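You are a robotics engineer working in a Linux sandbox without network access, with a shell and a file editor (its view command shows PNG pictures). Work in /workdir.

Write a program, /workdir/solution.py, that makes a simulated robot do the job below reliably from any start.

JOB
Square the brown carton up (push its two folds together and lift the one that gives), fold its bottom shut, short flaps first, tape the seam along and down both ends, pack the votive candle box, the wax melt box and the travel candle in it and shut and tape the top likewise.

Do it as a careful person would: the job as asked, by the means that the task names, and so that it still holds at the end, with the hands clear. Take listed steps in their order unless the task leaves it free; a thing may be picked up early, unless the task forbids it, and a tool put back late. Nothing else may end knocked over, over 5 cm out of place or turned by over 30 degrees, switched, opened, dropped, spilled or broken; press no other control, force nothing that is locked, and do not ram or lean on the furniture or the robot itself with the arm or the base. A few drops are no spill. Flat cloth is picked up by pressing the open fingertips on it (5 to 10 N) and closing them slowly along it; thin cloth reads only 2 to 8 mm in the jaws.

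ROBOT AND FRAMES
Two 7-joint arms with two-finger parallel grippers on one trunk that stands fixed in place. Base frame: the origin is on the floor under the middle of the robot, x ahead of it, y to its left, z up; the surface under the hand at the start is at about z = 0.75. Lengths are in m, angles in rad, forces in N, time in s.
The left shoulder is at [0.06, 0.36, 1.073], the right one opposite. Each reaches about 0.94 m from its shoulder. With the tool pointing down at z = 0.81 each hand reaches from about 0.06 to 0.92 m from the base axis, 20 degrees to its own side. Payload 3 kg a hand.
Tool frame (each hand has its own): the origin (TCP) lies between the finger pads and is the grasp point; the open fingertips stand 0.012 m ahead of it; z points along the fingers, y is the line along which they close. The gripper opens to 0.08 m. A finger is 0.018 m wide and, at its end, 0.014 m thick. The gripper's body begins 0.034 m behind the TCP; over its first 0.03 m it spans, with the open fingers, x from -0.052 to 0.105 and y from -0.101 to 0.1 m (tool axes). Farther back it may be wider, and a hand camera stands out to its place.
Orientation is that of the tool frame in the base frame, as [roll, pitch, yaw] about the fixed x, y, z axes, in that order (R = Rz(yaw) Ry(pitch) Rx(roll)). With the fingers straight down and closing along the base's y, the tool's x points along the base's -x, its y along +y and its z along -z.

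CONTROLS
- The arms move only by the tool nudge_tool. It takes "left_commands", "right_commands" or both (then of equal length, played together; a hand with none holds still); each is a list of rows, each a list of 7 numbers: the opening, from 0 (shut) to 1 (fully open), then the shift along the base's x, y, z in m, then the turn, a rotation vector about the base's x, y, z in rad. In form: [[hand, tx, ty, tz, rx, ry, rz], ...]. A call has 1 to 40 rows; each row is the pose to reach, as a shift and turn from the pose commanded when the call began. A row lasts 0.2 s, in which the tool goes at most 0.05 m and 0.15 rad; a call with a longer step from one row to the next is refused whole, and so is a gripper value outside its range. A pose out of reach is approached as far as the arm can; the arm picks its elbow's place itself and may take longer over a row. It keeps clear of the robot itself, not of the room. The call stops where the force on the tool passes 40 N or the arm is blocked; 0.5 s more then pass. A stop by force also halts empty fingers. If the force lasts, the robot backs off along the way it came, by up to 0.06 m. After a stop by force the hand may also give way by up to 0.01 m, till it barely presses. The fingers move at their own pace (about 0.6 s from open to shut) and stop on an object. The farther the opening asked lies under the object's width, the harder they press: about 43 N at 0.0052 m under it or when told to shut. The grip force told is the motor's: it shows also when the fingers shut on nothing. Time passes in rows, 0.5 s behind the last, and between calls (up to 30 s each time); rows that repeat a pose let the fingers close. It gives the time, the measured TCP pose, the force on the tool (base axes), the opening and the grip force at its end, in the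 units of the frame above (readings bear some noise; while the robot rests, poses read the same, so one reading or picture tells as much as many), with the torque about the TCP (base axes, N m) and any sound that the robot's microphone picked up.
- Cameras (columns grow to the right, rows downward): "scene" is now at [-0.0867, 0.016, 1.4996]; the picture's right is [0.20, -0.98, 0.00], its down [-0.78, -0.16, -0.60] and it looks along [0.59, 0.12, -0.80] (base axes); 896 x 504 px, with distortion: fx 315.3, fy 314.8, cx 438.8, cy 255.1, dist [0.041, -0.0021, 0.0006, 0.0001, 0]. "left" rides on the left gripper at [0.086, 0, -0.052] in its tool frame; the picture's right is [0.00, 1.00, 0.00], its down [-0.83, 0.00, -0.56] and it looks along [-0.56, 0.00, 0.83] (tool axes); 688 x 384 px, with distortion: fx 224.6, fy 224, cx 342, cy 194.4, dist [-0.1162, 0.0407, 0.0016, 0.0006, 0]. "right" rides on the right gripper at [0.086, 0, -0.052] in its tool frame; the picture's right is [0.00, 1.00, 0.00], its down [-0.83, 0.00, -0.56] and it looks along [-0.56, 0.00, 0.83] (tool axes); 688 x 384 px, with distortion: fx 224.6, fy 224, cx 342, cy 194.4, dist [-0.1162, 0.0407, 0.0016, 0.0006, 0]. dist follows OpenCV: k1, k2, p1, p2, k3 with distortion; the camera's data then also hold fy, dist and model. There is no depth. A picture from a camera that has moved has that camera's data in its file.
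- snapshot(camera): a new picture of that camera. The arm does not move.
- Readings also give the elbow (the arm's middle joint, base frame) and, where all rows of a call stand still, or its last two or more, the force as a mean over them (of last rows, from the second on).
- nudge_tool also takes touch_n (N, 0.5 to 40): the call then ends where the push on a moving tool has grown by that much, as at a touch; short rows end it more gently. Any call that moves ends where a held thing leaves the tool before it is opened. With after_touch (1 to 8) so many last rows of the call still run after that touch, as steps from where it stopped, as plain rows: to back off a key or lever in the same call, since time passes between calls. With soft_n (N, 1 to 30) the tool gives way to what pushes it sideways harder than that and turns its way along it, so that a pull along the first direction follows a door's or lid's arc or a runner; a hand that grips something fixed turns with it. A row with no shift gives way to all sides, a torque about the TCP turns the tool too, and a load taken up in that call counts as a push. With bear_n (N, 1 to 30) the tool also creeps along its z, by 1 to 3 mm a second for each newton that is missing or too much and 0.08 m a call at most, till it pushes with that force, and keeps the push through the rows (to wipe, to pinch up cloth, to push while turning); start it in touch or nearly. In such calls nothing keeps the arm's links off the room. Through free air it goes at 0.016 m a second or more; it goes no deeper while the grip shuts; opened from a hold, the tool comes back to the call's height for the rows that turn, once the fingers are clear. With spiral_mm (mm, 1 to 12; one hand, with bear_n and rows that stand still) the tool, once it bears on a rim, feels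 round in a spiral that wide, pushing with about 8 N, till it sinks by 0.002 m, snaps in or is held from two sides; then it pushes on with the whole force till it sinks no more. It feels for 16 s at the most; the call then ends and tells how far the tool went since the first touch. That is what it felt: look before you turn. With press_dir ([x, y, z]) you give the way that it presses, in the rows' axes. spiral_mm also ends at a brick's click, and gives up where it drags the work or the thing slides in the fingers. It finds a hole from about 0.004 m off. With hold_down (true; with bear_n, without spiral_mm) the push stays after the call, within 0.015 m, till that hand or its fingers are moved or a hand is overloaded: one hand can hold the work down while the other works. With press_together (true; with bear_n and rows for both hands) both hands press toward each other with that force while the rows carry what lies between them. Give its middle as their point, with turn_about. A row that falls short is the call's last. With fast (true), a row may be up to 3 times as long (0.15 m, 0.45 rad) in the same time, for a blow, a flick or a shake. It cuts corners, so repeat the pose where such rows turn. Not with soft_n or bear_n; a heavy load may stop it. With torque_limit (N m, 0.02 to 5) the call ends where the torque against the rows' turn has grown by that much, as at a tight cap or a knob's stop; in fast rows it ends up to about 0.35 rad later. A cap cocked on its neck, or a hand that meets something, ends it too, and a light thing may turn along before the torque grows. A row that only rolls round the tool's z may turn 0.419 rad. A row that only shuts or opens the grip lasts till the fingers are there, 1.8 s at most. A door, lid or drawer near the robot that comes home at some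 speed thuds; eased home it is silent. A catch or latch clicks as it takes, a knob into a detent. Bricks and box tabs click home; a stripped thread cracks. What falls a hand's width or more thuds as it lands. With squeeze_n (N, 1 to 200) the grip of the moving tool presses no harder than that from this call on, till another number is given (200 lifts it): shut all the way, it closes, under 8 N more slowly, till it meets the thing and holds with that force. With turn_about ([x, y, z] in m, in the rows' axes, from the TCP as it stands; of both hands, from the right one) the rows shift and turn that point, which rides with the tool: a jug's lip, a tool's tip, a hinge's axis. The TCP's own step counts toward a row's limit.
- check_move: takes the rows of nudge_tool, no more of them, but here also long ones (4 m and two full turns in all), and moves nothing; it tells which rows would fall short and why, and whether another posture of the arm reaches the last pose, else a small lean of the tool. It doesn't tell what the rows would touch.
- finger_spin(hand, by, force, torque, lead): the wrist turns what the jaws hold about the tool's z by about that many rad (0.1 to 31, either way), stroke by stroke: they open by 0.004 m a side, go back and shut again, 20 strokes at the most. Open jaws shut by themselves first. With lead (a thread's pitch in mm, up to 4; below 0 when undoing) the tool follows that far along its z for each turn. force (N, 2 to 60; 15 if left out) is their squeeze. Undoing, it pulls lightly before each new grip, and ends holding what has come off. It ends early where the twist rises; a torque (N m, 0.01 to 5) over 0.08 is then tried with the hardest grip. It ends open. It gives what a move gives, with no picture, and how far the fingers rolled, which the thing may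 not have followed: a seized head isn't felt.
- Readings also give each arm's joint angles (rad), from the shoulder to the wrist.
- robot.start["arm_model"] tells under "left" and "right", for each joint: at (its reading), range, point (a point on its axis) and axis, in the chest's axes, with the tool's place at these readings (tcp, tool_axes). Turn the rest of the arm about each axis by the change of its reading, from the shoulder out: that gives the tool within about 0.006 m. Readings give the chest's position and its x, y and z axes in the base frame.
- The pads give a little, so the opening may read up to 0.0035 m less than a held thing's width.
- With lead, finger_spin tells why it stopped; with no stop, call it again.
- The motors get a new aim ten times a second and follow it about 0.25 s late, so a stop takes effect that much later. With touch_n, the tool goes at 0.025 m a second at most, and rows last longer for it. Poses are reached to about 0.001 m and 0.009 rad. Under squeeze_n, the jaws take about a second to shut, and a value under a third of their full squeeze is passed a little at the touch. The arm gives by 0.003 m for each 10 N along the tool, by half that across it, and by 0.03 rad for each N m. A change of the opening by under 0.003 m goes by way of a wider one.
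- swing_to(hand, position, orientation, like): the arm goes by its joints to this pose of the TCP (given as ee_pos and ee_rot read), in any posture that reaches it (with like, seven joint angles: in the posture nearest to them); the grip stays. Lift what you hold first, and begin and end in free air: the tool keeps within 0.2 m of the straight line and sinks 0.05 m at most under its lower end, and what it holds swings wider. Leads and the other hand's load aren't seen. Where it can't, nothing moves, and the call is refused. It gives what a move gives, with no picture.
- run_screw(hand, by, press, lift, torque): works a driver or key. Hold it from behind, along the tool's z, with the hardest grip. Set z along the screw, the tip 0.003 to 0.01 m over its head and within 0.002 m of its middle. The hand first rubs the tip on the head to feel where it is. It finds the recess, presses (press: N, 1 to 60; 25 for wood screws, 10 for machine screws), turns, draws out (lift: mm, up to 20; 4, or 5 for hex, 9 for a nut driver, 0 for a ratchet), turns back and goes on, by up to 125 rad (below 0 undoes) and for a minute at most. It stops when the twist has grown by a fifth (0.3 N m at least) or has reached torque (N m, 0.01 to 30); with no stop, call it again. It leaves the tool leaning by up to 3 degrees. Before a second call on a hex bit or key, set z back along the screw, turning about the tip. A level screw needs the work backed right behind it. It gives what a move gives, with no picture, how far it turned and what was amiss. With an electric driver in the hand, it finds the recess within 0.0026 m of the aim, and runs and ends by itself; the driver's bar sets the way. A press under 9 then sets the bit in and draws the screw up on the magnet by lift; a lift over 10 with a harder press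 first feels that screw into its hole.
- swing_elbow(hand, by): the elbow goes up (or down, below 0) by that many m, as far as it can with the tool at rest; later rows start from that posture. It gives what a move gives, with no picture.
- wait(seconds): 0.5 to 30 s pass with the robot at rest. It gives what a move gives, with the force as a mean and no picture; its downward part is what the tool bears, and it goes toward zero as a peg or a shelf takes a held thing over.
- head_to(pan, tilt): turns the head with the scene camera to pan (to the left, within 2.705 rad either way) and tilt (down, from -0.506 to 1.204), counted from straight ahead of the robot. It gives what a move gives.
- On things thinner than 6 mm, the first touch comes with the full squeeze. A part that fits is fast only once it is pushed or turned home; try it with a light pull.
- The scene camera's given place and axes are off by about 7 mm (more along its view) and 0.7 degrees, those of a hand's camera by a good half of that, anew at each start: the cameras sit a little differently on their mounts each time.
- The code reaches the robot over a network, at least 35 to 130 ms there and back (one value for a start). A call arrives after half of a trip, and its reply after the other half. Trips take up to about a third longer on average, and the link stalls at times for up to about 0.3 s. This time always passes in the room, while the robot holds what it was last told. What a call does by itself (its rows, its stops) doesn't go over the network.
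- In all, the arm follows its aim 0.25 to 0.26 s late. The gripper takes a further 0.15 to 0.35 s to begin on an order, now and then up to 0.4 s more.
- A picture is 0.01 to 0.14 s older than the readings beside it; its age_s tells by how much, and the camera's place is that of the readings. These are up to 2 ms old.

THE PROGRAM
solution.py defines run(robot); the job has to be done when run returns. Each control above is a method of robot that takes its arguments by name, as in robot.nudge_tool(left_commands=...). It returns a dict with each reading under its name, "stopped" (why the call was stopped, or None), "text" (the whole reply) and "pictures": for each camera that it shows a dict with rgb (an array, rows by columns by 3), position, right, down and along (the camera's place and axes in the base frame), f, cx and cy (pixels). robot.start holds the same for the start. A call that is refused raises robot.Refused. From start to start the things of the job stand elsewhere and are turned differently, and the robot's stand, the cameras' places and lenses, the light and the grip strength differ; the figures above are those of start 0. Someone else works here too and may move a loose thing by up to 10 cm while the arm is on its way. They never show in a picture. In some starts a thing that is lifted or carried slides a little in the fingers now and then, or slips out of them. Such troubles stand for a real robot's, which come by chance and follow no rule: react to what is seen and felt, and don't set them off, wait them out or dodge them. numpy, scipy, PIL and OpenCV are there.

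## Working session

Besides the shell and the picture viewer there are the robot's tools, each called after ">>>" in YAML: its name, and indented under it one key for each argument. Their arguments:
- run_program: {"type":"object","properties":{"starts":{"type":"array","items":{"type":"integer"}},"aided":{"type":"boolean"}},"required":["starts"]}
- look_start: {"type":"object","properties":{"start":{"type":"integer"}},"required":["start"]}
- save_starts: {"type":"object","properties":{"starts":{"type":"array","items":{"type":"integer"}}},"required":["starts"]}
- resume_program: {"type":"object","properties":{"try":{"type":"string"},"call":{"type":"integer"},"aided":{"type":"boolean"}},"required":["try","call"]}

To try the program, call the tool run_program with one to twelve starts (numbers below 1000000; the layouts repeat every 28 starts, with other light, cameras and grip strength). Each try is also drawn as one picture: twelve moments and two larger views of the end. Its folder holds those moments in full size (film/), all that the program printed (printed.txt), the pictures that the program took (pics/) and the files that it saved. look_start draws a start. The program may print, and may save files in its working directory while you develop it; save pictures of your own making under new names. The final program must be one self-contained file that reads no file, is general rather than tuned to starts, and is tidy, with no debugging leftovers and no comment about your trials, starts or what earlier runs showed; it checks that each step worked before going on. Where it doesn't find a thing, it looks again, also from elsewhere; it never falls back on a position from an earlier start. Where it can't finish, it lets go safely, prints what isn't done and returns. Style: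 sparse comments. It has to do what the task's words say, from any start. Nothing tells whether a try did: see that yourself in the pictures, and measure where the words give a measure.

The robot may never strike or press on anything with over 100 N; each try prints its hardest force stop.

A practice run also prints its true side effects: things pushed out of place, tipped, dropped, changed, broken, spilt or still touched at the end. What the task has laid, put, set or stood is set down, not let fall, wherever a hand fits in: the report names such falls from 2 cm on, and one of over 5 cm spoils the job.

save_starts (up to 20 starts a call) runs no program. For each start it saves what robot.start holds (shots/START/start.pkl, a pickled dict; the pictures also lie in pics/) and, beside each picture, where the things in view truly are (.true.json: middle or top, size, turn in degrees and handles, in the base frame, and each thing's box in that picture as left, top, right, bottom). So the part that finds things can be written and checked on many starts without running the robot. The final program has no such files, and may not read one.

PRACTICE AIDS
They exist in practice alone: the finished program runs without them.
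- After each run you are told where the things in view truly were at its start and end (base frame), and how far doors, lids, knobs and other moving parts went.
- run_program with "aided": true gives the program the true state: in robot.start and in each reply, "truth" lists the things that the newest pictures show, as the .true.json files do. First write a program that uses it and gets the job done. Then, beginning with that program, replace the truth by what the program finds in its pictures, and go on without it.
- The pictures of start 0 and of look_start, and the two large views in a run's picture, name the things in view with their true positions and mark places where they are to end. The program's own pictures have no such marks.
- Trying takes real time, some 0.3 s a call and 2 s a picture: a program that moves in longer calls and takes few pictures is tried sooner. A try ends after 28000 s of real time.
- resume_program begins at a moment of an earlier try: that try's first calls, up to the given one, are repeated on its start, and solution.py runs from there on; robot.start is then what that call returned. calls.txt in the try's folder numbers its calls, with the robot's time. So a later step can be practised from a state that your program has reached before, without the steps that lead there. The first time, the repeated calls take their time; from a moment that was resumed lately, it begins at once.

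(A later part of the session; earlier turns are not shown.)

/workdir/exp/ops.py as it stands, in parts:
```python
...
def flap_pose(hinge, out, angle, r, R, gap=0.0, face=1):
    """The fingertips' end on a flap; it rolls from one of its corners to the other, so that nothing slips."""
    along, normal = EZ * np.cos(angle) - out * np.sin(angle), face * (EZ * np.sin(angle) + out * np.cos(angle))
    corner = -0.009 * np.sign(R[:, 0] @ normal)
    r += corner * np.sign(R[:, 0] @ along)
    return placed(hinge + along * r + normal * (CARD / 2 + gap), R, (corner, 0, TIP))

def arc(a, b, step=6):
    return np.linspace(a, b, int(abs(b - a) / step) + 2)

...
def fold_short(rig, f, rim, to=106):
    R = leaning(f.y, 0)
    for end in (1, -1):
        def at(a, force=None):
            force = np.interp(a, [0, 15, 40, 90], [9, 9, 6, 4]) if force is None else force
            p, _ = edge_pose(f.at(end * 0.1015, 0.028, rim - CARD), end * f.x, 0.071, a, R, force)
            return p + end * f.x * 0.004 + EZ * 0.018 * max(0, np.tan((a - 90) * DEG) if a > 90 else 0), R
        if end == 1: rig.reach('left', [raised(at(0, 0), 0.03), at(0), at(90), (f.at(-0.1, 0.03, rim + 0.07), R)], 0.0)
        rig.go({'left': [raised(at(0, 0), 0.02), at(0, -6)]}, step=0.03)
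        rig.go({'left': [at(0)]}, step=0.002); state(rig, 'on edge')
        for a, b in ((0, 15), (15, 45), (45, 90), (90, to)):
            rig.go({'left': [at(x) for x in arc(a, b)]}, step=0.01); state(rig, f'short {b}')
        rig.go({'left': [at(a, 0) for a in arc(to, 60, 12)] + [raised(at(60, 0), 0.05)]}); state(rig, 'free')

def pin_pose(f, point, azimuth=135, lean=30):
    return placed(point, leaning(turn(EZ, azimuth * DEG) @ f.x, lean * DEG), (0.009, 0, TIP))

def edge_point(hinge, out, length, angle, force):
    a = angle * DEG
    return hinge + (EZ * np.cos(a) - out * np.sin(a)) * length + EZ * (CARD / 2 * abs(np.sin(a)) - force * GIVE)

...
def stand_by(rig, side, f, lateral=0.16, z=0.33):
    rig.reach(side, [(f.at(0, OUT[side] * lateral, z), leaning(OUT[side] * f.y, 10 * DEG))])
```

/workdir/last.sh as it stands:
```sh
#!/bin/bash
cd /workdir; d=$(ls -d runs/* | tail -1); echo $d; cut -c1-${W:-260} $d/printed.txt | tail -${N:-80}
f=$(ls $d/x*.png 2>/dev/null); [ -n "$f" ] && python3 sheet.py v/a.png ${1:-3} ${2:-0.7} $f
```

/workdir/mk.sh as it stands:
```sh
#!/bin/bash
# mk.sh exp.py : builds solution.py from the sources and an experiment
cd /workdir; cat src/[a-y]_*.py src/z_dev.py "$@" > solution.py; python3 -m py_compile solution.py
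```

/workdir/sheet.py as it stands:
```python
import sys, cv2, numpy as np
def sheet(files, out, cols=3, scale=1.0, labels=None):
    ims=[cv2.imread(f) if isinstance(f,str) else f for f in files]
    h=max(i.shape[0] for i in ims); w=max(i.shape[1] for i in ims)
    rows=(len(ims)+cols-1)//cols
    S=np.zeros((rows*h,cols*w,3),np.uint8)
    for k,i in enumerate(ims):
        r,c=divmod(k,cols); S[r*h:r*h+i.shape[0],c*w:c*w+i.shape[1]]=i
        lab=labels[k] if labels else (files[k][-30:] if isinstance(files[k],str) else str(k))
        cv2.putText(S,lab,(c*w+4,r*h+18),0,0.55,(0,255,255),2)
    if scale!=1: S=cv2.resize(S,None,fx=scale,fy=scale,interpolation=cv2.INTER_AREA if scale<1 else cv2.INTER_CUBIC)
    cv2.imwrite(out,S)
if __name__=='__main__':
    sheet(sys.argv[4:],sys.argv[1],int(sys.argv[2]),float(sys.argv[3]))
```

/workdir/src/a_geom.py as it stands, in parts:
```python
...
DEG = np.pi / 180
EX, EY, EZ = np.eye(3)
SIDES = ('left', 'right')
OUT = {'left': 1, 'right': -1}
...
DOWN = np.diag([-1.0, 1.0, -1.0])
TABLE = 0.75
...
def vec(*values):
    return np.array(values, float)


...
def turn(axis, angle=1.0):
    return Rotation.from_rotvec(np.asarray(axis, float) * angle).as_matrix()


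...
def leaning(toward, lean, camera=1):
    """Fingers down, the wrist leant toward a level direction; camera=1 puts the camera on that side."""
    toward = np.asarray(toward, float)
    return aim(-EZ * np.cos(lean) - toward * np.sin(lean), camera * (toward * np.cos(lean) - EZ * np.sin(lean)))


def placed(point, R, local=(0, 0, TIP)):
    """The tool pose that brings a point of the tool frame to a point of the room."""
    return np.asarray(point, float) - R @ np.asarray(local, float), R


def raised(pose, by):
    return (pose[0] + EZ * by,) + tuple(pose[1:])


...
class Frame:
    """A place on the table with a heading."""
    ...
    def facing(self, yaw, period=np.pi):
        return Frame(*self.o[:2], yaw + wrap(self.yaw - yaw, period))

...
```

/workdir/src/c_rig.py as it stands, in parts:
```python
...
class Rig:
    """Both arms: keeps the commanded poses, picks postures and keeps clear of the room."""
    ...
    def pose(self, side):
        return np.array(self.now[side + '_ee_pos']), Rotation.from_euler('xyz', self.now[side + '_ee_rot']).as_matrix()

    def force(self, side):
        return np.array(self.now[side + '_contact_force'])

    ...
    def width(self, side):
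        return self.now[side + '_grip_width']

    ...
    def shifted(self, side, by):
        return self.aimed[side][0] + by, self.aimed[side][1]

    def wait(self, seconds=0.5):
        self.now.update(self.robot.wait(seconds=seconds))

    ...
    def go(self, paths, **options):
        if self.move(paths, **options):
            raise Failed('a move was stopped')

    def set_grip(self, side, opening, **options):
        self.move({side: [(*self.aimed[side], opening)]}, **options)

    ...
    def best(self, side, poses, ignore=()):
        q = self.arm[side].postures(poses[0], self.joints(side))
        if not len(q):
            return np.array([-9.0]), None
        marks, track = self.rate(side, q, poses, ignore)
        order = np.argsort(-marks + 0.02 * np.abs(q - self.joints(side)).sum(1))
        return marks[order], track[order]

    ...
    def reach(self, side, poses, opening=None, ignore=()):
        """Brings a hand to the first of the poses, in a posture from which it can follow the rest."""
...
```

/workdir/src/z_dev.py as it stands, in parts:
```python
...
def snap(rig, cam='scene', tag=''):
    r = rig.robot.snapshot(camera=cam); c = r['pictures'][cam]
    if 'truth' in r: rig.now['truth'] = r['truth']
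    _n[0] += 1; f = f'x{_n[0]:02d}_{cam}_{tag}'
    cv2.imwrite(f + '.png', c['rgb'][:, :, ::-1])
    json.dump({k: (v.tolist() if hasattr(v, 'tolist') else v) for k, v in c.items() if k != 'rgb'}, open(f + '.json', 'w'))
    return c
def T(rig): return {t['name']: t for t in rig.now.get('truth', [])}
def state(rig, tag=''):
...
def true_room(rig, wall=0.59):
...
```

```bash
cd /workdir && cat >> exp/ops2.py <<'E'

def carton_now(rig, facing=0.0, end='top'):
    snap(rig); t = T(rig); P = {w: t.get(f'brown carton {w} {end} flap') for w in ('front', 'back', 'left', 'right')}
    a, b = ('front', 'back') if P['front'] and P['back'] else ('left', 'right')
    c = (np.array(P[a]['pivot']) + P[b]['pivot']) / 2
    ax = (P['front'] or P['back'])['axis']
    f = Frame(*c[:2], np.arctan2(ax[1], ax[0])).facing(facing); print('carton', f); return f

def spread_long(rig, f, rim):
    def at(s, a, gap=0.0):
        out = OUT[s] * f.y
        return flap_pose(f.at(0, 0, rim) + out * 0.072, out, a * DEG, 0.058, leaning(out, 15 * DEG), gap, -1)
    for s in SIDES:
        rig.reach(s, [raised(at(s, 0, 0.008), 0.05), at(s, 0), at(s, -95)], 0.0)
    rig.go({s: [at(s, 0, 0.008)] for s in SIDES}, step=0.015); state(rig, 'inside')
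    for a, b in ((0, -45), (-45, -95)):
        rig.go({s: [at(s, x) for x in arc(a, b)] for s in SIDES}, step=0.01); state(rig, f'spread {b}')
    rig.go({s: [at(s, x) for x in arc(-95, -40, 12)] + [raised(at(s, -30), 0.08)] for s in SIDES}, step=0.015); state(rig, 'free')

def pack(rig, f, name, x, flip, bottom, depth):
    t = T(rig)[name]; tall = t['size'][2]; side = 'left'
    rig.room.pop(name, 0)
    R = turn(EZ, f.yaw + flip) @ DOWN
    low = placed(f.at(x, 0, max(bottom + tall - depth, 0.05)), R)
    options = []
    for yaw in (t['yaw'] * DEG + np.pi * np.arange(2) if 'box' in name else np.arange(8) * np.pi / 4):
        grasp = placed(vec(*t['centre'][:2], TABLE + tall - depth), turn(EZ, yaw) @ DOWN)
        path = [raised(grasp, 0.1), grasp, raised(grasp, 0.22), raised(low, 0.18), low]
        options.append((rig.best(side, path)[0][0], path))
    print([round(o[0], 2) for o in options])
    path = max(options, key=lambda o: o[0])[1]
    rig.reach(side, path, 1.0); snap(rig, side)
    rig.go({side: [raised(path[1], 0.03), path[1]]}, step=0.025)
    rig.set_grip(side, 0)
    rig.go({side: [raised(path[1], 0.02)]}, step=0.01); rig.wait(1); state(rig, f'{name} {rig.width(side)} {rig.force(side)}'); snap(rig, side)
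    rig.go({side: path[2:4]}, step=0.03); snap(rig, side)
    rig.go({side: [raised(low, 0.04)]}, step=0.02)
    for k in range(8):
        left = rig.pose(side)[0][2] - low[0][2]
        if left < 0.001 or rig.force(side)[2] > 27: break
        rig.go({side: [rig.shifted(side, -EZ * min(left, 0.03 if k == 0 else 0.006))]}, step=0.005); state(rig, f'tip {rig.pose(side)[0][2] - 0.762:.4f}')
    snap(rig, side); print(T(rig).get(name))
    rig.set_grip(side, (t['size'][1] + 0.012) / 0.08)
    rig.go({side: [raised(low, 0.18)]}, step=0.02); snap(rig, side); state(rig, 'out'); print(T(rig).get(name))
E
cat > exp/e10.py <<'E'
def run(robot):
    rig = Rig(robot); f = carton_now(rig); true_room(rig); things = dict(T(rig))
    spread_long(rig, f, 0.098)
    stand_by(rig, 'right', f, 0.3)
    f = carton_now(rig)
    for name, x, flip, bottom, depth in (('votive candle box', 0.04, 0, 0.008, 0.009), ('wax melt box', 0.04, 0, 0.049, 0.012), ('travel candle', -0.042, np.pi, 0.008, 0.009)):
        rig.now['truth'] = list(things.values())
        pack(rig, f, name, x, flip, bottom, depth)
    carton_now(rig)
E
./mk.sh exp/ops.py exp/ops2.py exp/e10.py; tail -3 runs/041_start37/calls.txt
```

```text
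172 360.5 s nudge_tool
173 360.6 s snapshot
174 360.7 s snapshot
```

>>> resume_program:
  try: "041_start37"
  call: 174
  aided: true

```text
start 37: the program crashed; ended at 403 s after 20 calls; force stops 0; side effects: pa votives was dropped, not set down; picture: runs/042_start37/film.png
truly, at the start (base frame, m): brown carton middle [0.44, 0.16, 0.752], turned -90.0 degrees; votive candle box middle [0.43, 0.395, 0.77], turned 58.0 degrees; brown carton inside top [0.398, 0.16, 0.823], turned -90.0 degrees; wax melt box middle [0.338, 0.453, 0.764], turned 93.0 degrees; travel candle middle [0.626, 0.402, 0.77], turned 110.0 degrees; brown carton back wall middle [0.44, 0.02, 0.761], turned to 178.0 degrees (shut 90.0, open 0.0); brown carton back top flap middle [0.524, 0.02, 0.761], turned to 0.0 degrees (shut 90.0, open 0.0); brown carton front top flap middle [0.524, 0.16, 0.752], turned to 0.0 degrees (shut 90.0, open 0.0); brown carton left wall middle [0.44, 0.19, 0.758], turned to 2.0 degrees (shut 90.0, open 0.0); brown carton left top flap middle [0.52, 0.19, 0.758], turned to 0.0 degrees (shut 90.0, open 0.0); brown carton back bottom flap middle [0.356, 0.02, 0.761], turned to 0.0 degrees (shut 90.0, open 0.0); brown carton front bottom flap middle [0.356, 0.16, 0.752], turned to 0.0 degrees (shut 90.0, open 0.0); brown carton left bottom flap middle [0.36, 0.19, 0.758], turned to 0.0 degrees (shut 90.0, open 0.0); carton leaflet middle [0.769, 0.09, 0.883], turned -90.0 degrees; red tape gun middle [0.459, -0.213, 0.779], turned 5.0 degrees
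truly, at the end (base frame, m): brown carton middle [0.452, 0.073, 0.8], turned 0.0 degrees; votive candle box middle [0.435, 0.159, 0.77], turned -42.0 degrees; wax melt box middle [0.338, 0.453, 0.764], turned 93.0 degrees; travel candle middle [0.626, 0.402, 0.77], turned 110.0 degrees; brown carton front top flap middle [0.452, 0.083, 0.882], turned to -15.9 degrees (shut 90.0, open 0.0); brown carton right top flap middle [0.557, 0.001, 0.88], turned to -0.3 degrees (shut 90.0, open 0.0); brown carton left top flap middle [0.352, 0.001, 0.88], turned to -1.5 degrees (shut 90.0, open 0.0); brown carton back top flap middle [0.458, -0.081, 0.883], turned to -16.2 degrees (shut 90.0, open 0.0); brown carton right wall middle [0.557, 0.001, 0.8], turned to 87.3 degrees (shut 90.0, open 0.0); brown carton left wall middle [0.353, 0.001, 0.8], turned to 87.3 degrees (shut 90.0, open 0.0); brown carton back wall middle [0.458, -0.071, 0.8], turned to 92.7 degrees (shut 90.0, open 0.0); red tape gun middle [0.457, -0.212, 0.779], turned 5.0 degrees; carton leaflet middle [0.769, 0.09, 0.883], turned -90.0 degrees; advent candle middle [0.45, -0.465, 0.808], turned 90.0 degrees; advent candle middle [0.505, -0.465, 0.808], turned 90.0 degrees; advent candle middle [0.395, -0.465, 0.808], turned 90.0 degrees
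truly, parts that move: brown carton back wall turns from 90 (shut) to 0 (open) degrees: 178 at the start, 92.7 to 178 on the way, 92.7 at the end; brown carton back top flap turns from 90 (shut) to 0 (open) degrees: 0 at the start, -16.5 to 7 on the way, -16.2 at the end; brown carton front top flap turns from 90 (shut) to 0 (open) degrees: 0 at the start, -16.8 to 7.8 on the way, -15.9 at the end; brown carton left wall turns from 90 (shut) to 0 (open) degrees: 2 at the start, 2 to 87.3 on the way, 87.3 at the end; brown carton left top flap turns from 90 (shut) to 0 (open) degrees: 0 at the start, -1.7 to 0 on the way, -1.5 at the end; brown carton back bottom flap turns from 90 (shut) to 0 (open) degrees: 0 at the start, 0 to 90.1 on the way, 89.9 at the end; brown carton front bottom flap turns from 90 (shut) to 0 (open) degrees: 0 at the start, 0 to 90.3 on the way, 90.2 at the end; brown carton left bottom flap turns from 90 (shut) to 0 (open) degrees: 0 at the start, 0 to 89.9 on the way, 89.8 at the end
carton (0.4585, 0.0820, -0.6)
  swing right 0.07 
  AUDIT 371 apart -0.027
inside 375 L 0,0,0 R 0,1,1 Bf90 Bk90 Bl90 Br90 sq87
spread -45 378 L 0,0,0 R -1,0,0 Bf90 Bk90 Bl90 Br90 Tf-17 Tk-16 sq87
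spread -95 381 L 0,0,0 R 2,0,0 Bf90 Bk90 Bl90 Br90 Tf-17 Tk-16 sq87
free 384 L -1,0,0 R -1,0,0 Bf90 Bk90 Bl90 Br90 Tf-17 Tk-16 in[0.452,0.002,0.758]0.0 sq87
carton (0.4550, 0.0020, 0.0)
[np.float64(1.17), np.float64(1.05)]
  swing left 0.05 
votive candle box 0.0457 [ 0.2 -0.4 -0.7] 399 L 0,0,-1 R 0,0,0 Bf90 Tf-17 Tk-16 sq87
  TEXT ['heard: thud']
  STOP 403.3 stopped in row 19 (left hand): the held thing left the tool; the commanded pose is now the measured one [('left', array([-0.0173,  0.101 ,  0.0062]))]
Traceback (most recent call last):
  File "solution.py", line 632, in run
    pack(rig, f, name, x, flip, bottom, depth)
    ~~~~^^^^^^^^^^^^^^^^^^^^^^^^^^^^^^^^^^^^^^
  File "solution.py", line 616, in pack
    rig.go({side: path[2:4]}, step=0.03); snap(rig, side)
    ~~~~~~^^^^^^^^^^^^^^^^^^^^^^^^^^^^^^
  File "solution.py", line 281, in go
    raise Failed('a move was stopped')
<run_path>.Failed: a move was stopped
```

View /workdir/runs/042_start37/film.png

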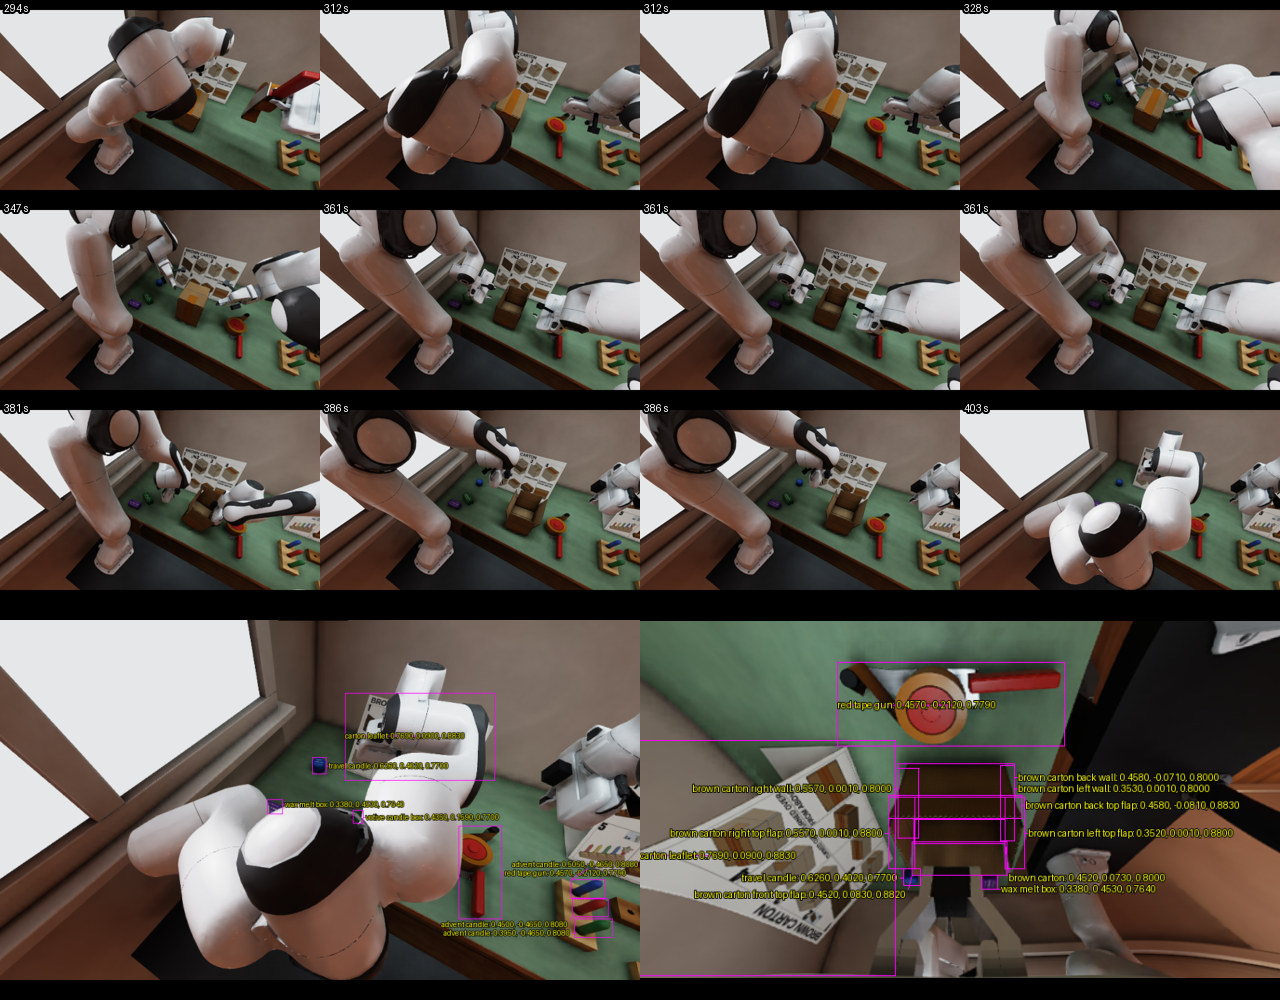

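```bash
cd /workdir && ./last.sh 2 1 > /dev/null; tail -22 runs/042_start37/calls.txt
```

```text
173 361.1 s snapshot
174 361.2 s snapshot
175 361.4 s snapshot
176 366.5 s nudge_tool
177 368.2 s nudge_tool
178 371.3 s swing_to
179 373.8 s nudge_tool
180 375.2 s nudge_tool
181 378.0 s nudge_tool
182 380.7 s nudge_tool
183 383.9 s nudge_tool
184 385.7 s nudge_tool
185 385.8 s snapshot
186 388.9 s nudge_tool
187 392.3 s swing_to
188 392.5 s snapshot
189 394.1 s nudge_tool
190 396.1 s nudge_tool
191 397.1 s nudge_tool
192 398.7 s wait
193 398.8 s snapshot
194 403.3 s nudge_tool
```

View /workdir/v/a.png

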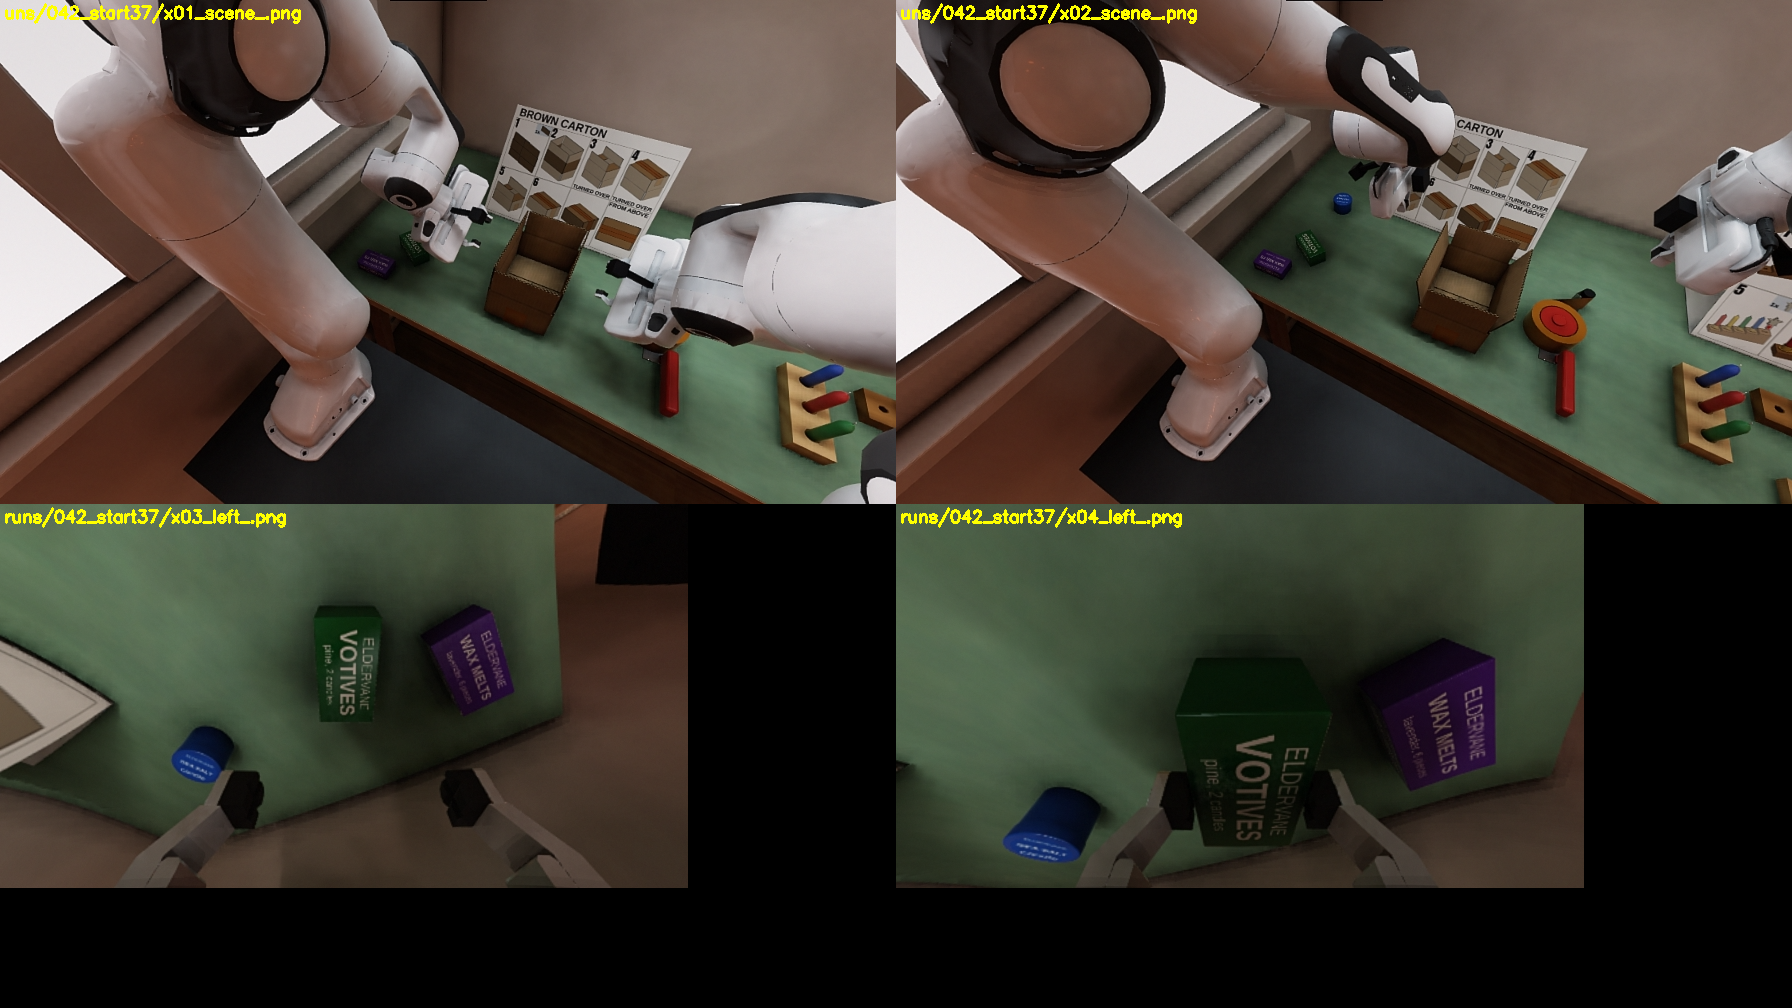

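```bash
cd /workdir && python3 - <<'E'
p='exp/ops.py'; s=open(p).read()
s=s.replace("r += corner * np.sign(R[:, 0] @ along)","r -= corner * face * np.sign(R[:, 0] @ out)")
open(p,'w').write(s)
p='exp/e10.py'; s=open(p).read()
s=s.replace("0.008, 0.009)","0.008, 0.019)").replace("0.049, 0.012","0.049, 0.016")
open(p,'w').write(s)
p='exp/ops2.py'; s=open(p).read()
s=s.replace("0.058, leaning(out, 15 * DEG)","0.048, leaning(out, 20 * DEG)")
open(p,'w').write(s)
E
./mk.sh exp/ops.py exp/ops2.py exp/e10.py
```

```text
(no output)
```

>>> resume_program:
  try: "041_start37"
  call: 174
  aided: true

```text
start 37: the program ran to its end; ended at 479 s after 68 calls; force stops 0; side effects: none; picture: runs/043_start37/film.png
truly, at the start (base frame, m): brown carton middle [0.44, 0.16, 0.752], turned -90.0 degrees; votive candle box middle [0.43, 0.395, 0.77], turned 58.0 degrees; brown carton inside top [0.398, 0.16, 0.823], turned -90.0 degrees; wax melt box middle [0.338, 0.453, 0.764], turned 93.0 degrees; travel candle middle [0.626, 0.402, 0.77], turned 110.0 degrees; brown carton back wall middle [0.44, 0.02, 0.761], turned to 178.0 degrees (shut 90.0, open 0.0); brown carton back top flap middle [0.524, 0.02, 0.761], turned to 0.0 degrees (shut 90.0, open 0.0); brown carton front top flap middle [0.524, 0.16, 0.752], turned to 0.0 degrees (shut 90.0, open 0.0); brown carton left wall middle [0.44, 0.19, 0.758], turned to 2.0 degrees (shut 90.0, open 0.0); brown carton left top flap middle [0.52, 0.19, 0.758], turned to 0.0 degrees (shut 90.0, open 0.0); brown carton back bottom flap middle [0.356, 0.02, 0.761], turned to 0.0 degrees (shut 90.0, open 0.0); brown carton front bottom flap middle [0.356, 0.16, 0.752], turned to 0.0 degrees (shut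 90.0, open 0.0); brown carton left bottom flap middle [0.36, 0.19, 0.758], turned to 0.0 degrees (shut 90.0, open 0.0); carton leaflet middle [0.769, 0.09, 0.883], turned -90.0 degrees; red tape gun middle [0.459, -0.213, 0.779], turned 5.0 degrees
truly, at the end (base frame, m): brown carton middle [0.456, 0.154, 0.8], turned -1.0 degrees; votive candle box middle [0.501, 0.081, 0.777], turned -1.0 degrees; wax melt box middle [0.499, 0.08, 0.811], turned -1.0 degrees; travel candle middle [0.42, 0.079, 0.777], turned -26.0 degrees; brown carton left top flap middle [0.356, 0.083, 0.88], turned to 0.0 degrees (shut 90.0, open 0.0); brown carton front top flap middle [0.456, 0.181, 0.871], turned to -49.0 degrees (shut 90.0, open 0.0); brown carton back top flap middle [0.46, -0.017, 0.871], turned to -49.6 degrees (shut 90.0, open 0.0); brown carton right top flap middle [0.559, 0.081, 0.88], turned to 0.7 degrees (shut 90.0, open 0.0); brown carton left wall middle [0.356, 0.083, 0.8], turned to 87.3 degrees (shut 90.0, open 0.0); brown carton back wall middle [0.46, 0.01, 0.8], turned to 92.7 degrees (shut 90.0, open 0.0); brown carton left bottom flap middle [0.392, 0.084, 0.755], turned to 89.7 degrees (shut 90.0, open 0.0); brown carton right wall middle [0.56, 0.08, 0.8], turned to 87.3 degrees (shut 90.0, open 0.0); brown carton front bottom flap middle [0.455, 0.118, 0.752], turned to 90.0 degrees (shut 90.0, open 0.0); brown carton back bottom flap middle [0.461, 0.046, 0.752], turned to 90.0 degrees (shut 90.0, open 0.0); brown carton right bottom flap middle [0.524, 0.079, 0.755], turned to 89.7 degrees (shut 90.0, open 0.0); red tape gun middle [0.457, -0.212, 0.779], turned 5.0 degrees
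truly, parts that move: brown carton back wall turns from 90 (shut) to 0 (open) degrees: 178 at the start, 92.7 to 178 on the way, 92.7 at the end; brown carton back top flap turns from 90 (shut) to 0 (open) degrees: 0 at the start, -93.9 to 1.4 on the way, -49.6 at the end; brown carton front top flap turns from 90 (shut) to 0 (open) degrees: 0 at the start, -92.8 to 1.4 on the way, -49 at the end; brown carton left wall turns from 90 (shut) to 0 (open) degrees: 2 at the start, 2 to 87.3 on the way, 87.3 at the end; brown carton left top flap turns from 90 (shut) to 0 (open) degrees: 0 at the start, 0 to 0 on the way, 0 at the end; brown carton back bottom flap turns from 90 (shut) to 0 (open) degrees: 0 at the start, 0 to 90.1 on the way, 90 at the end; brown carton front bottom flap turns from 90 (shut) to 0 (open) degrees: 0 at the start, 0 to 90.2 on the way, 90 at the end; brown carton left bottom flap turns from 90 (shut) to 0 (open) degrees: 0 at the start, 0 to 89.9 on the way, 89.7 at the end
0 Tf-72 Tk-71 in[0.456,0.081,0.758]-1.0 sq87
tip 0.0562 410 L -2,0,19 R 0,1,0 Bf90 Bk90 Bl90 Br90 Tf-82 Tk-82 in[0.456,0.081,0.758]-1.0 sq87
tip 0.0535 412 L -4,1,27 R 0,0,0 Bf90 Bk90 Bl90 Br90 Tf-89 Tk-90 in[0.456,0.081,0.758]-1.0 sq87
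tip 0.0534 412 L -6,1,35 R 0,0,1 Bf90 Bk90 Bl90 Br90 Tf-89 Tk-90 in[0.456,0.081,0.758]-1.0 sq87
{'name': 'votive candle box', 'centre': [0.501, 0.081, 0.803], 'size': [0.09, 0.046, 0.04], 'yaw': -1.0, 'tilt': 1, 'foot_top_z': [0.782, 0.823]}
out 418 L 0,0,0 R 0,0,0 Bf90 Bk90 Bl90 Br90 Tf-48 Tk-49 in[0.455,0.082,0.758]-1.0 sq87
{'name': 'votive candle box', 'centre': [0.501, 0.08, 0.777], 'size': [0.09, 0.046, 0.04], 'yaw': -1.0, 'tilt': 0, 'foot_top_z': [0.757, 0.797]}
[np.float64(0.29), np.float64(-1.86)]
wax melt box 0.0497 [-0.2  0.6 -0.6] 429 L 0,1,-1 R 0,0,1 Bf90 Bl90 Tf-48 Tk-49 sq87
tip 0.0718 438 L 0,0,0 R 0,0,0 Bf90 Bk90 Bl90 Br90 Tf-50 Tk-50 in[0.455,0.082,0.758]-1.0 sq87
tip 0.0679 439 L 0,0,5 R 0,0,0 Bf90 Bk90 Bl90 Br90 Tf-56 Tk-56 in[0.455,0.082,0.758]-1.0 sq87
tip 0.0636 440 L 0,0,9 R 0,0,0 Bf90 Bk90 Bl90 Br90 Tf-64 Tk-64 in[0.455,0.082,0.758]-1.0 sq87
tip 0.0616 441 L 0,0,12 R 0,0,1 Bf90 Bk90 Bl90 Br90 Tf-68 Tk-68 in[0.455,0.082,0.758]-1.0 sq87
{'name': 'wax melt box', 'centre': [0.499, 0.081, 0.814], 'size': [0.085, 0.05, 0.028], 'yaw': -1.0, 'tilt': 1, 'foot_top_z': [0.8, 0.829]}
out 446 L 0,0,0 R 0,0,0 Bf90 Bk90 Bl90 Br90 Tf-48 Tk-49 in[0.455,0.082,0.758]-1.0 sq87
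{'name': 'wax melt box', 'centre': [0.499, 0.08, 0.811], 'size': [0.085, 0.05, 0.028], 'yaw': -1.0, 'tilt': 0, 'foot_top_z': [0.797, 0.825]}
[np.float64(-3.55), np.float64(-3.56), np.float64(-3.56), np.float64(-1.2), np.float64(1.13), np.float64(1.15), np.float64(0.66), np.float64(1.15)]
travel candle 0.0538 [-0.3  0.  -0.3] 460 L 0,0,0 R 0,0,-1 Bf90 Br90 Tf-48 Tk-49 in[0.455,0.082,0.758]-1.0 sq87
tip 0.0636 470 L -2,0,9 R 0,0,-1 Bf90 Bk90 Bl90 Br90 Tf-62 Tk-66 sq87
tip 0.0592 471 L -1,-1,14 R 0,0,0 Bf90 Bk90 Bl90 Br90 Tf-73 Tk-75 sq87
tip 0.0554 472 L -3,-2,20 R 0,0,0 Bf90 Bk90 Bl90 Br90 Tf-83 Tk-85 sq87
tip 0.0532 473 L -4,-1,32 R -1,1,0 Bf90 Bk90 Bl90 Br90 Tf-89 Tk-90 sq87
{'name': 'travel candle', 'centre': [0.419, 0.08, 0.802], 'size': [0.056, 0.056, 0.04], 'yaw': -26.0, 'tilt': 0, 'foot_top_z': [0.782, 0.823]}
out 479 L 0,0,0 R 0,0,0 Bf90 Bk90 Bl90 Br90 Tf-49 Tk-50 sq87
{'name': 'travel candle', 'centre': [0.42, 0.079, 0.777], 'size': [0.056, 0.056, 0.04], 'yaw': -26.0, 'tilt': 0, 'foot_top_z': [0.757, 0.797]}
carton (0.4580, 0.0820, -0.6)
```

```bash
cd /workdir && cat >> exp/ops2.py <<'E'

def fold_long_top(rig, f, rim):
    def face(a, gap=0.0):
        return flap_pose(f.at(0.045, -0.072, rim), -f.y, a * DEG, 0.047, leaning(-f.y, 35 * DEG), gap)
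    RL = leaning(turn(EZ, 135 * DEG) @ f.x, 30 * DEG)
    def left(a, gap=0.0):
        return flap_pose(f.at(-0.06, 0.072, rim), f.y, a * DEG, 0.047, leaning(f.y, 35 * DEG), gap)
    def edge(a, force=None):
        force = np.interp(a, [0, 15, 45, 90], [12, 12, 7, 9]) if force is None else force
        return pin_pose(f, edge_point(f.at(-0.06, 0.072, rim), f.y, 0.072, a, force))
    hold = placed(f.at(0, 0.03, rim - 0.005), leaning(f.y, 0))
    rig.go({'left': [(*raised(hold, 0.095), 1.0)]})
    rig.reach('right', [raised(face(-50, 0.03), 0.05), face(-50, 0.03), face(0), face(90)], 0.5)
    press = [(*raised(hold, 0.003 + 0.071 * np.cos(a * DEG)), 1.0 - 0.071 * (np.sin(a * DEG) - np.sin(50 * DEG)) / 0.04) for a in (50, 57, 65, 72, 81, 92)]
    rig.go({'left': [(*raised(hold, 0.052), 1.0)]}, step=0.01)
    rig.go({'left': press}, step=0.0025); state(rig, 'held')
    rig.go({'right': [face(-50, 0.03), face(-50, 0.005)]}, step=0.01)
    for a, b in ((-50, -20), (-20, 5), (5, 40)):
        rig.go({'right': [face(x) for x in arc(a, b)]}, step=0.006); state(rig, f'right {b}')
    rig.go({'left': [raised(hold, 0.02)]}, step=0.01); state(rig, 'left up')
    rig.go({'left': [placed(f.at(0, 0.04, rim + 0.09), leaning(f.y, 10 * DEG))]}, step=0.02); state(rig, 'left up')
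    rig.go({'right': [face(x, -0.001) for x in arc(40, 90)] + [face(90, -0.005)]}, step=0.008); state(rig, 'right shut')
    rig.reach('left', [raised(left(-50, 0.03), 0.06), left(-50, 0.03), left(0), left(90), raised(edge(45, 0), 0.03), edge(90)], 0.0)
    rig.go({'left': [left(-50, 0.03), left(-50, 0.005)]}, step=0.01)
    for a, b in ((-50, -20), (-20, 5), (5, 45), (45, 88)):
        rig.go({'left': [left(x) for x in arc(a, b)]}, step=0.008); state(rig, f'left {b}')
    rig.go({'left': [left(x) for x in arc(88, 15, 12)] + [left(10, 0.01), raised(left(10, 0.01), 0.05)]}, step=0.015); state(rig, 'left off'); snap(rig); snap(rig, 'left')
    return edge, face
E
cat > exp/e11.py <<'E'
def run(robot):
    rig = Rig(robot); f = carton_now(rig); true_room(rig)
    rig.go({'left': [rig.shifted('left', EZ * 0.02)]})
    fold_short(rig, f, 0.098, 100); f = carton_now(rig)
    fold_long_top(rig, f, 0.098); carton_now(rig)
E
./mk.sh exp/ops.py exp/ops2.py exp/e11.py; tail -1 runs/043_start37/calls.txt
```

```text
242 479.0 s snapshot
```

>>> resume_program:
  try: "043_start37"
  call: 242
  aided: true

```text
start 37: the program crashed; ended at 543 s after 35 calls; force stops 1, the hardest at 46 N; side effects: none; picture: runs/044_start37/film.png
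truly, at the start (base frame, m): brown carton middle [0.44, 0.16, 0.752], turned -90.0 degrees; votive candle box middle [0.43, 0.395, 0.77], turned 58.0 degrees; brown carton inside top [0.398, 0.16, 0.823], turned -90.0 degrees; wax melt box middle [0.338, 0.453, 0.764], turned 93.0 degrees; travel candle middle [0.626, 0.402, 0.77], turned 110.0 degrees; brown carton back wall middle [0.44, 0.02, 0.761], turned to 178.0 degrees (shut 90.0, open 0.0); brown carton back top flap middle [0.524, 0.02, 0.761], turned to 0.0 degrees (shut 90.0, open 0.0); brown carton front top flap middle [0.524, 0.16, 0.752], turned to 0.0 degrees (shut 90.0, open 0.0); brown carton left wall middle [0.44, 0.19, 0.758], turned to 2.0 degrees (shut 90.0, open 0.0); brown carton left top flap middle [0.52, 0.19, 0.758], turned to 0.0 degrees (shut 90.0, open 0.0); brown carton back bottom flap middle [0.356, 0.02, 0.761], turned to 0.0 degrees (shut 90.0, open 0.0); brown carton front bottom flap middle [0.356, 0.16, 0.752], turned to 0.0 degrees (shut 90.0, open 0.0); brown carton left bottom flap middle [0.36, 0.19, 0.758], turned to 0.0 degrees (shut 90.0, open 0.0); carton leaflet middle [0.769, 0.09, 0.883], turned -90.0 degrees; red tape gun middle [0.459, -0.213, 0.779], turned 5.0 degrees
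truly, at the end (base frame, m): brown carton middle [0.409, 0.191, 0.8], turned 21.0 degrees; travel candle middle [0.416, 0.072, 0.777], turned -6.0 degrees; brown carton back top flap middle [0.463, 0.051, 0.883], turned to -9.5 degrees (shut 90.0, open 0.0); brown carton front top flap middle [0.4, 0.216, 0.872], turned to -49.1 degrees (shut 90.0, open 0.0); brown carton left top flap middle [0.364, 0.096, 0.869], turned to 46.3 degrees (shut 90.0, open 0.0); brown carton back wall middle [0.461, 0.056, 0.8], turned to 89.8 degrees (shut 90.0, open 0.0); brown carton right top flap middle [0.504, 0.15, 0.867], turned to 50.8 degrees (shut 90.0, open 0.0); brown carton left wall middle [0.34, 0.087, 0.8], turned to 90.2 degrees (shut 90.0, open 0.0); brown carton back bottom flap middle [0.448, 0.09, 0.752], turned to 90.2 degrees (shut 90.0, open 0.0); brown carton right wall middle [0.53, 0.16, 0.8], turned to 90.2 degrees (shut 90.0, open 0.0); brown carton right bottom flap middle [0.497, 0.148, 0.756], turned to 89.9 degrees (shut 90.0, open 0.0); brown carton left bottom flap middle [0.373, 0.099, 0.756], turned to 89.9 degrees (shut 90.0, open 0.0); carton leaflet middle [0.769, 0.09, 0.883], turned -90.0 degrees; red tape gun middle [0.457, -0.212, 0.779], turned 5.0 degrees
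truly, parts that move: brown carton back wall turns from 90 (shut) to 0 (open) degrees: 178 at the start, 89.8 to 178 on the way, 89.8 at the end; brown carton back top flap turns from 90 (shut) to 0 (open) degrees: 0 at the start, -93.9 to 7.6 on the way, -9.5 at the end; brown carton front top flap turns from 90 (shut) to 0 (open) degrees: 0 at the start, -92.8 to 1.4 on the way, -49.1 at the end; brown carton left wall turns from 90 (shut) to 0 (open) degrees: 2 at the start, 2 to 90.2 on the way, 90.2 at the end; brown carton left top flap turns from 90 (shut) to 0 (open) degrees: 0 at the start, 0 to 99.4 on the way, 46.3 at the end; brown carton back bottom flap turns from 90 (shut) to 0 (open) degrees: 0 at the start, 0 to 90.2 on the way, 90.2 at the end; brown carton front bottom flap turns from 90 (shut) to 0 (open) degrees: 0 at the start, 0 to 90.2 on the way, 89.9 at the end; brown carton left bottom flap turns from 90 (shut) to 0 (open) degrees: 0 at the start, 0 to 89.9 on the way, 89.9 at the end
Bf90 Bk90 Bl90 Br90 Tf-49 Tk-49 Tr14 sq87
short 45 487 L 0,0,3 R 1,-1,0 Bf90 Bk90 Bl90 Br90 Tf-49 Tk-49 Tr44 sq87
short 90 489 L 0,-3,3 R 0,0,0 Bf90 Bk90 Bl90 Br90 Tf-49 Tk-49 Tr91 sq87
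short 100 491 L 2,-1,2 R 0,0,0 Bf90 Bk90 Bl90 Br90 Tf-49 Tk-49 Tr101 sq87
free 493 L 0,0,0 R 0,0,0 Bf90 Bk90 Bl90 Br90 Tf-49 Tk-49 Tr51 sq87
on edge 496 L 0,1,10 R 0,0,0 Bf90 Bk90 Bl90 Br90 Tf-49 Tk-49 Tr51 sq87
short 15 497 L -2,4,9 R 0,0,0 Bf90 Bk90 Bl90 Br90 Tf-49 Tk-49 Tl16 Tr51 sq87
short 45 499 L -1,2,4 R -1,-1,0 Bf90 Bk90 Bl90 Br90 Tf-49 Tk-49 Tl47 Tr51 sq87
short 90 502 L 2,1,2 R -1,0,0 Bf90 Bk90 Bl90 Br90 Tf-49 Tk-49 Tl90 Tr51 sq87
short 100 503 L -2,1,4 R 0,-1,-1 Bf90 Bk90 Bl90 Br90 Tf-49 Tk-49 Tl99 Tr58 sq87
free 505 L 1,0,-1 R 0,0,0 Bf90 Bk90 Bl90 Br90 Tf-49 Tk-49 Tl50 Tr51 sq87
carton (0.4585, 0.0835, 0.0)
held 515 L -1,0,3 R 1,0,1 Bf90 Bk90 Bl90 Br90 Tf-49 Tk-49 Tl50 Tr91 sq87
right -20 520 L -1,0,3 R 0,-1,-1 Bf90 Bk90 Bl90 Br90 Tf-49 Tk-21 Tl50 Tr92 sq87
  AUDIT 520 apart -0.009
right 5 523 L 0,1,3 R 1,-2,0 Bf90 Bk90 Bl90 Br90 Tf-49 Tl50 Tr92 sq87
  AUDIT 523 apart -0.025
right 40 525 L 0,2,3 R 0,-6,5 Bf90 Bk90 Bl90 Br90 Tf-49 Tk8 Tl51 Tr92 sq87
left up 526 L -1,0,-1 R -1,-2,0 Bf90 Bk90 Bl90 Br90 Tf-49 Tk6 Tl50 Tr87 sq87
left up 528 L 0,-1,0 R -1,-2,1 Bf90 Bk90 Bl90 Br90 Tf-49 Tk4 Tl50 Tr87 sq87
right shut 531 L 0,0,0 R 0,0,0 Bf90 Bk90 Bl90 Br90 Tf-49 Tk-9 Tl50 Tr51 in[0.451,0.138,0.758]1.0 sq87
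  swing left 0.09 
left -20 539 L -8,12,2 R 8,-12,-3 Bf90 Bk90 Bl90 Br90 Tf-55 Tl56 Tr51 in[0.447,0.146,0.773]6.0 sq87
left 5 541 L -12,23,4 R 13,-24,-7 Bf90 Bk90 Bl90 Br90 Tf-61 Tk5 Tl57 Tr51 in[0.447,0.143,0.777]12.0 sq90
  STOP 542.8 stopped in row 7 (right hand): the force on the tool passed its limit at 46 N (the readings are from after the [('left', array([-0.003 ,  0.0252,  0.009 ]))]
Traceback (most recent call last):
  File "solution.py", line 657, in run
    fold_long_top(rig, f, 0.098); carton_now(rig)
    ~~~~~~~~~~~~~^^^^^^^^^^^^^^^
  File "solution.py", line 650, in fold_long_top
    rig.go({'left': [left(x) for x in arc(a, b)]}, step=0.008); state(rig, f'left {b}')
    ~~~~~~^^^^^^^^^^^^^^^^^^^^^^^^^^^^^^^^^^^^^^^^^^^^^^^^^^^^
  File "solution.py", line 281, in go
    raise Failed('a move was stopped')
<run_path>.Failed: a move was stopped
```

```bash
cd /workdir && python3 - <<'E'
p='exp/ops2.py'; s=open(p).read()
s=s.replace("f.at(0, 0.03, rim - 0.005)","f.at(0, 0.045, rim - 0.005)").replace("rig.go({'left': press}, step=0.0025)","rig.go({'left': [hold]}, step=0.004)").replace("f.at(0, 0.04, rim + 0.09)","f.at(0, 0.05, rim + 0.09)")
open(p,'w').write(s)
p='exp/ops.py'; s=open(p).read()
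s=s.replace("state(rig, 'on edge')","pass").replace("; state(rig, f'short {b}')","")
open(p,'w').write(s)
E
sed -i 's/0.098, 100)/0.098, 103)/' exp/e11.py; ./mk.sh exp/ops.py exp/ops2.py exp/e11.py
```

```text
(no output)
```

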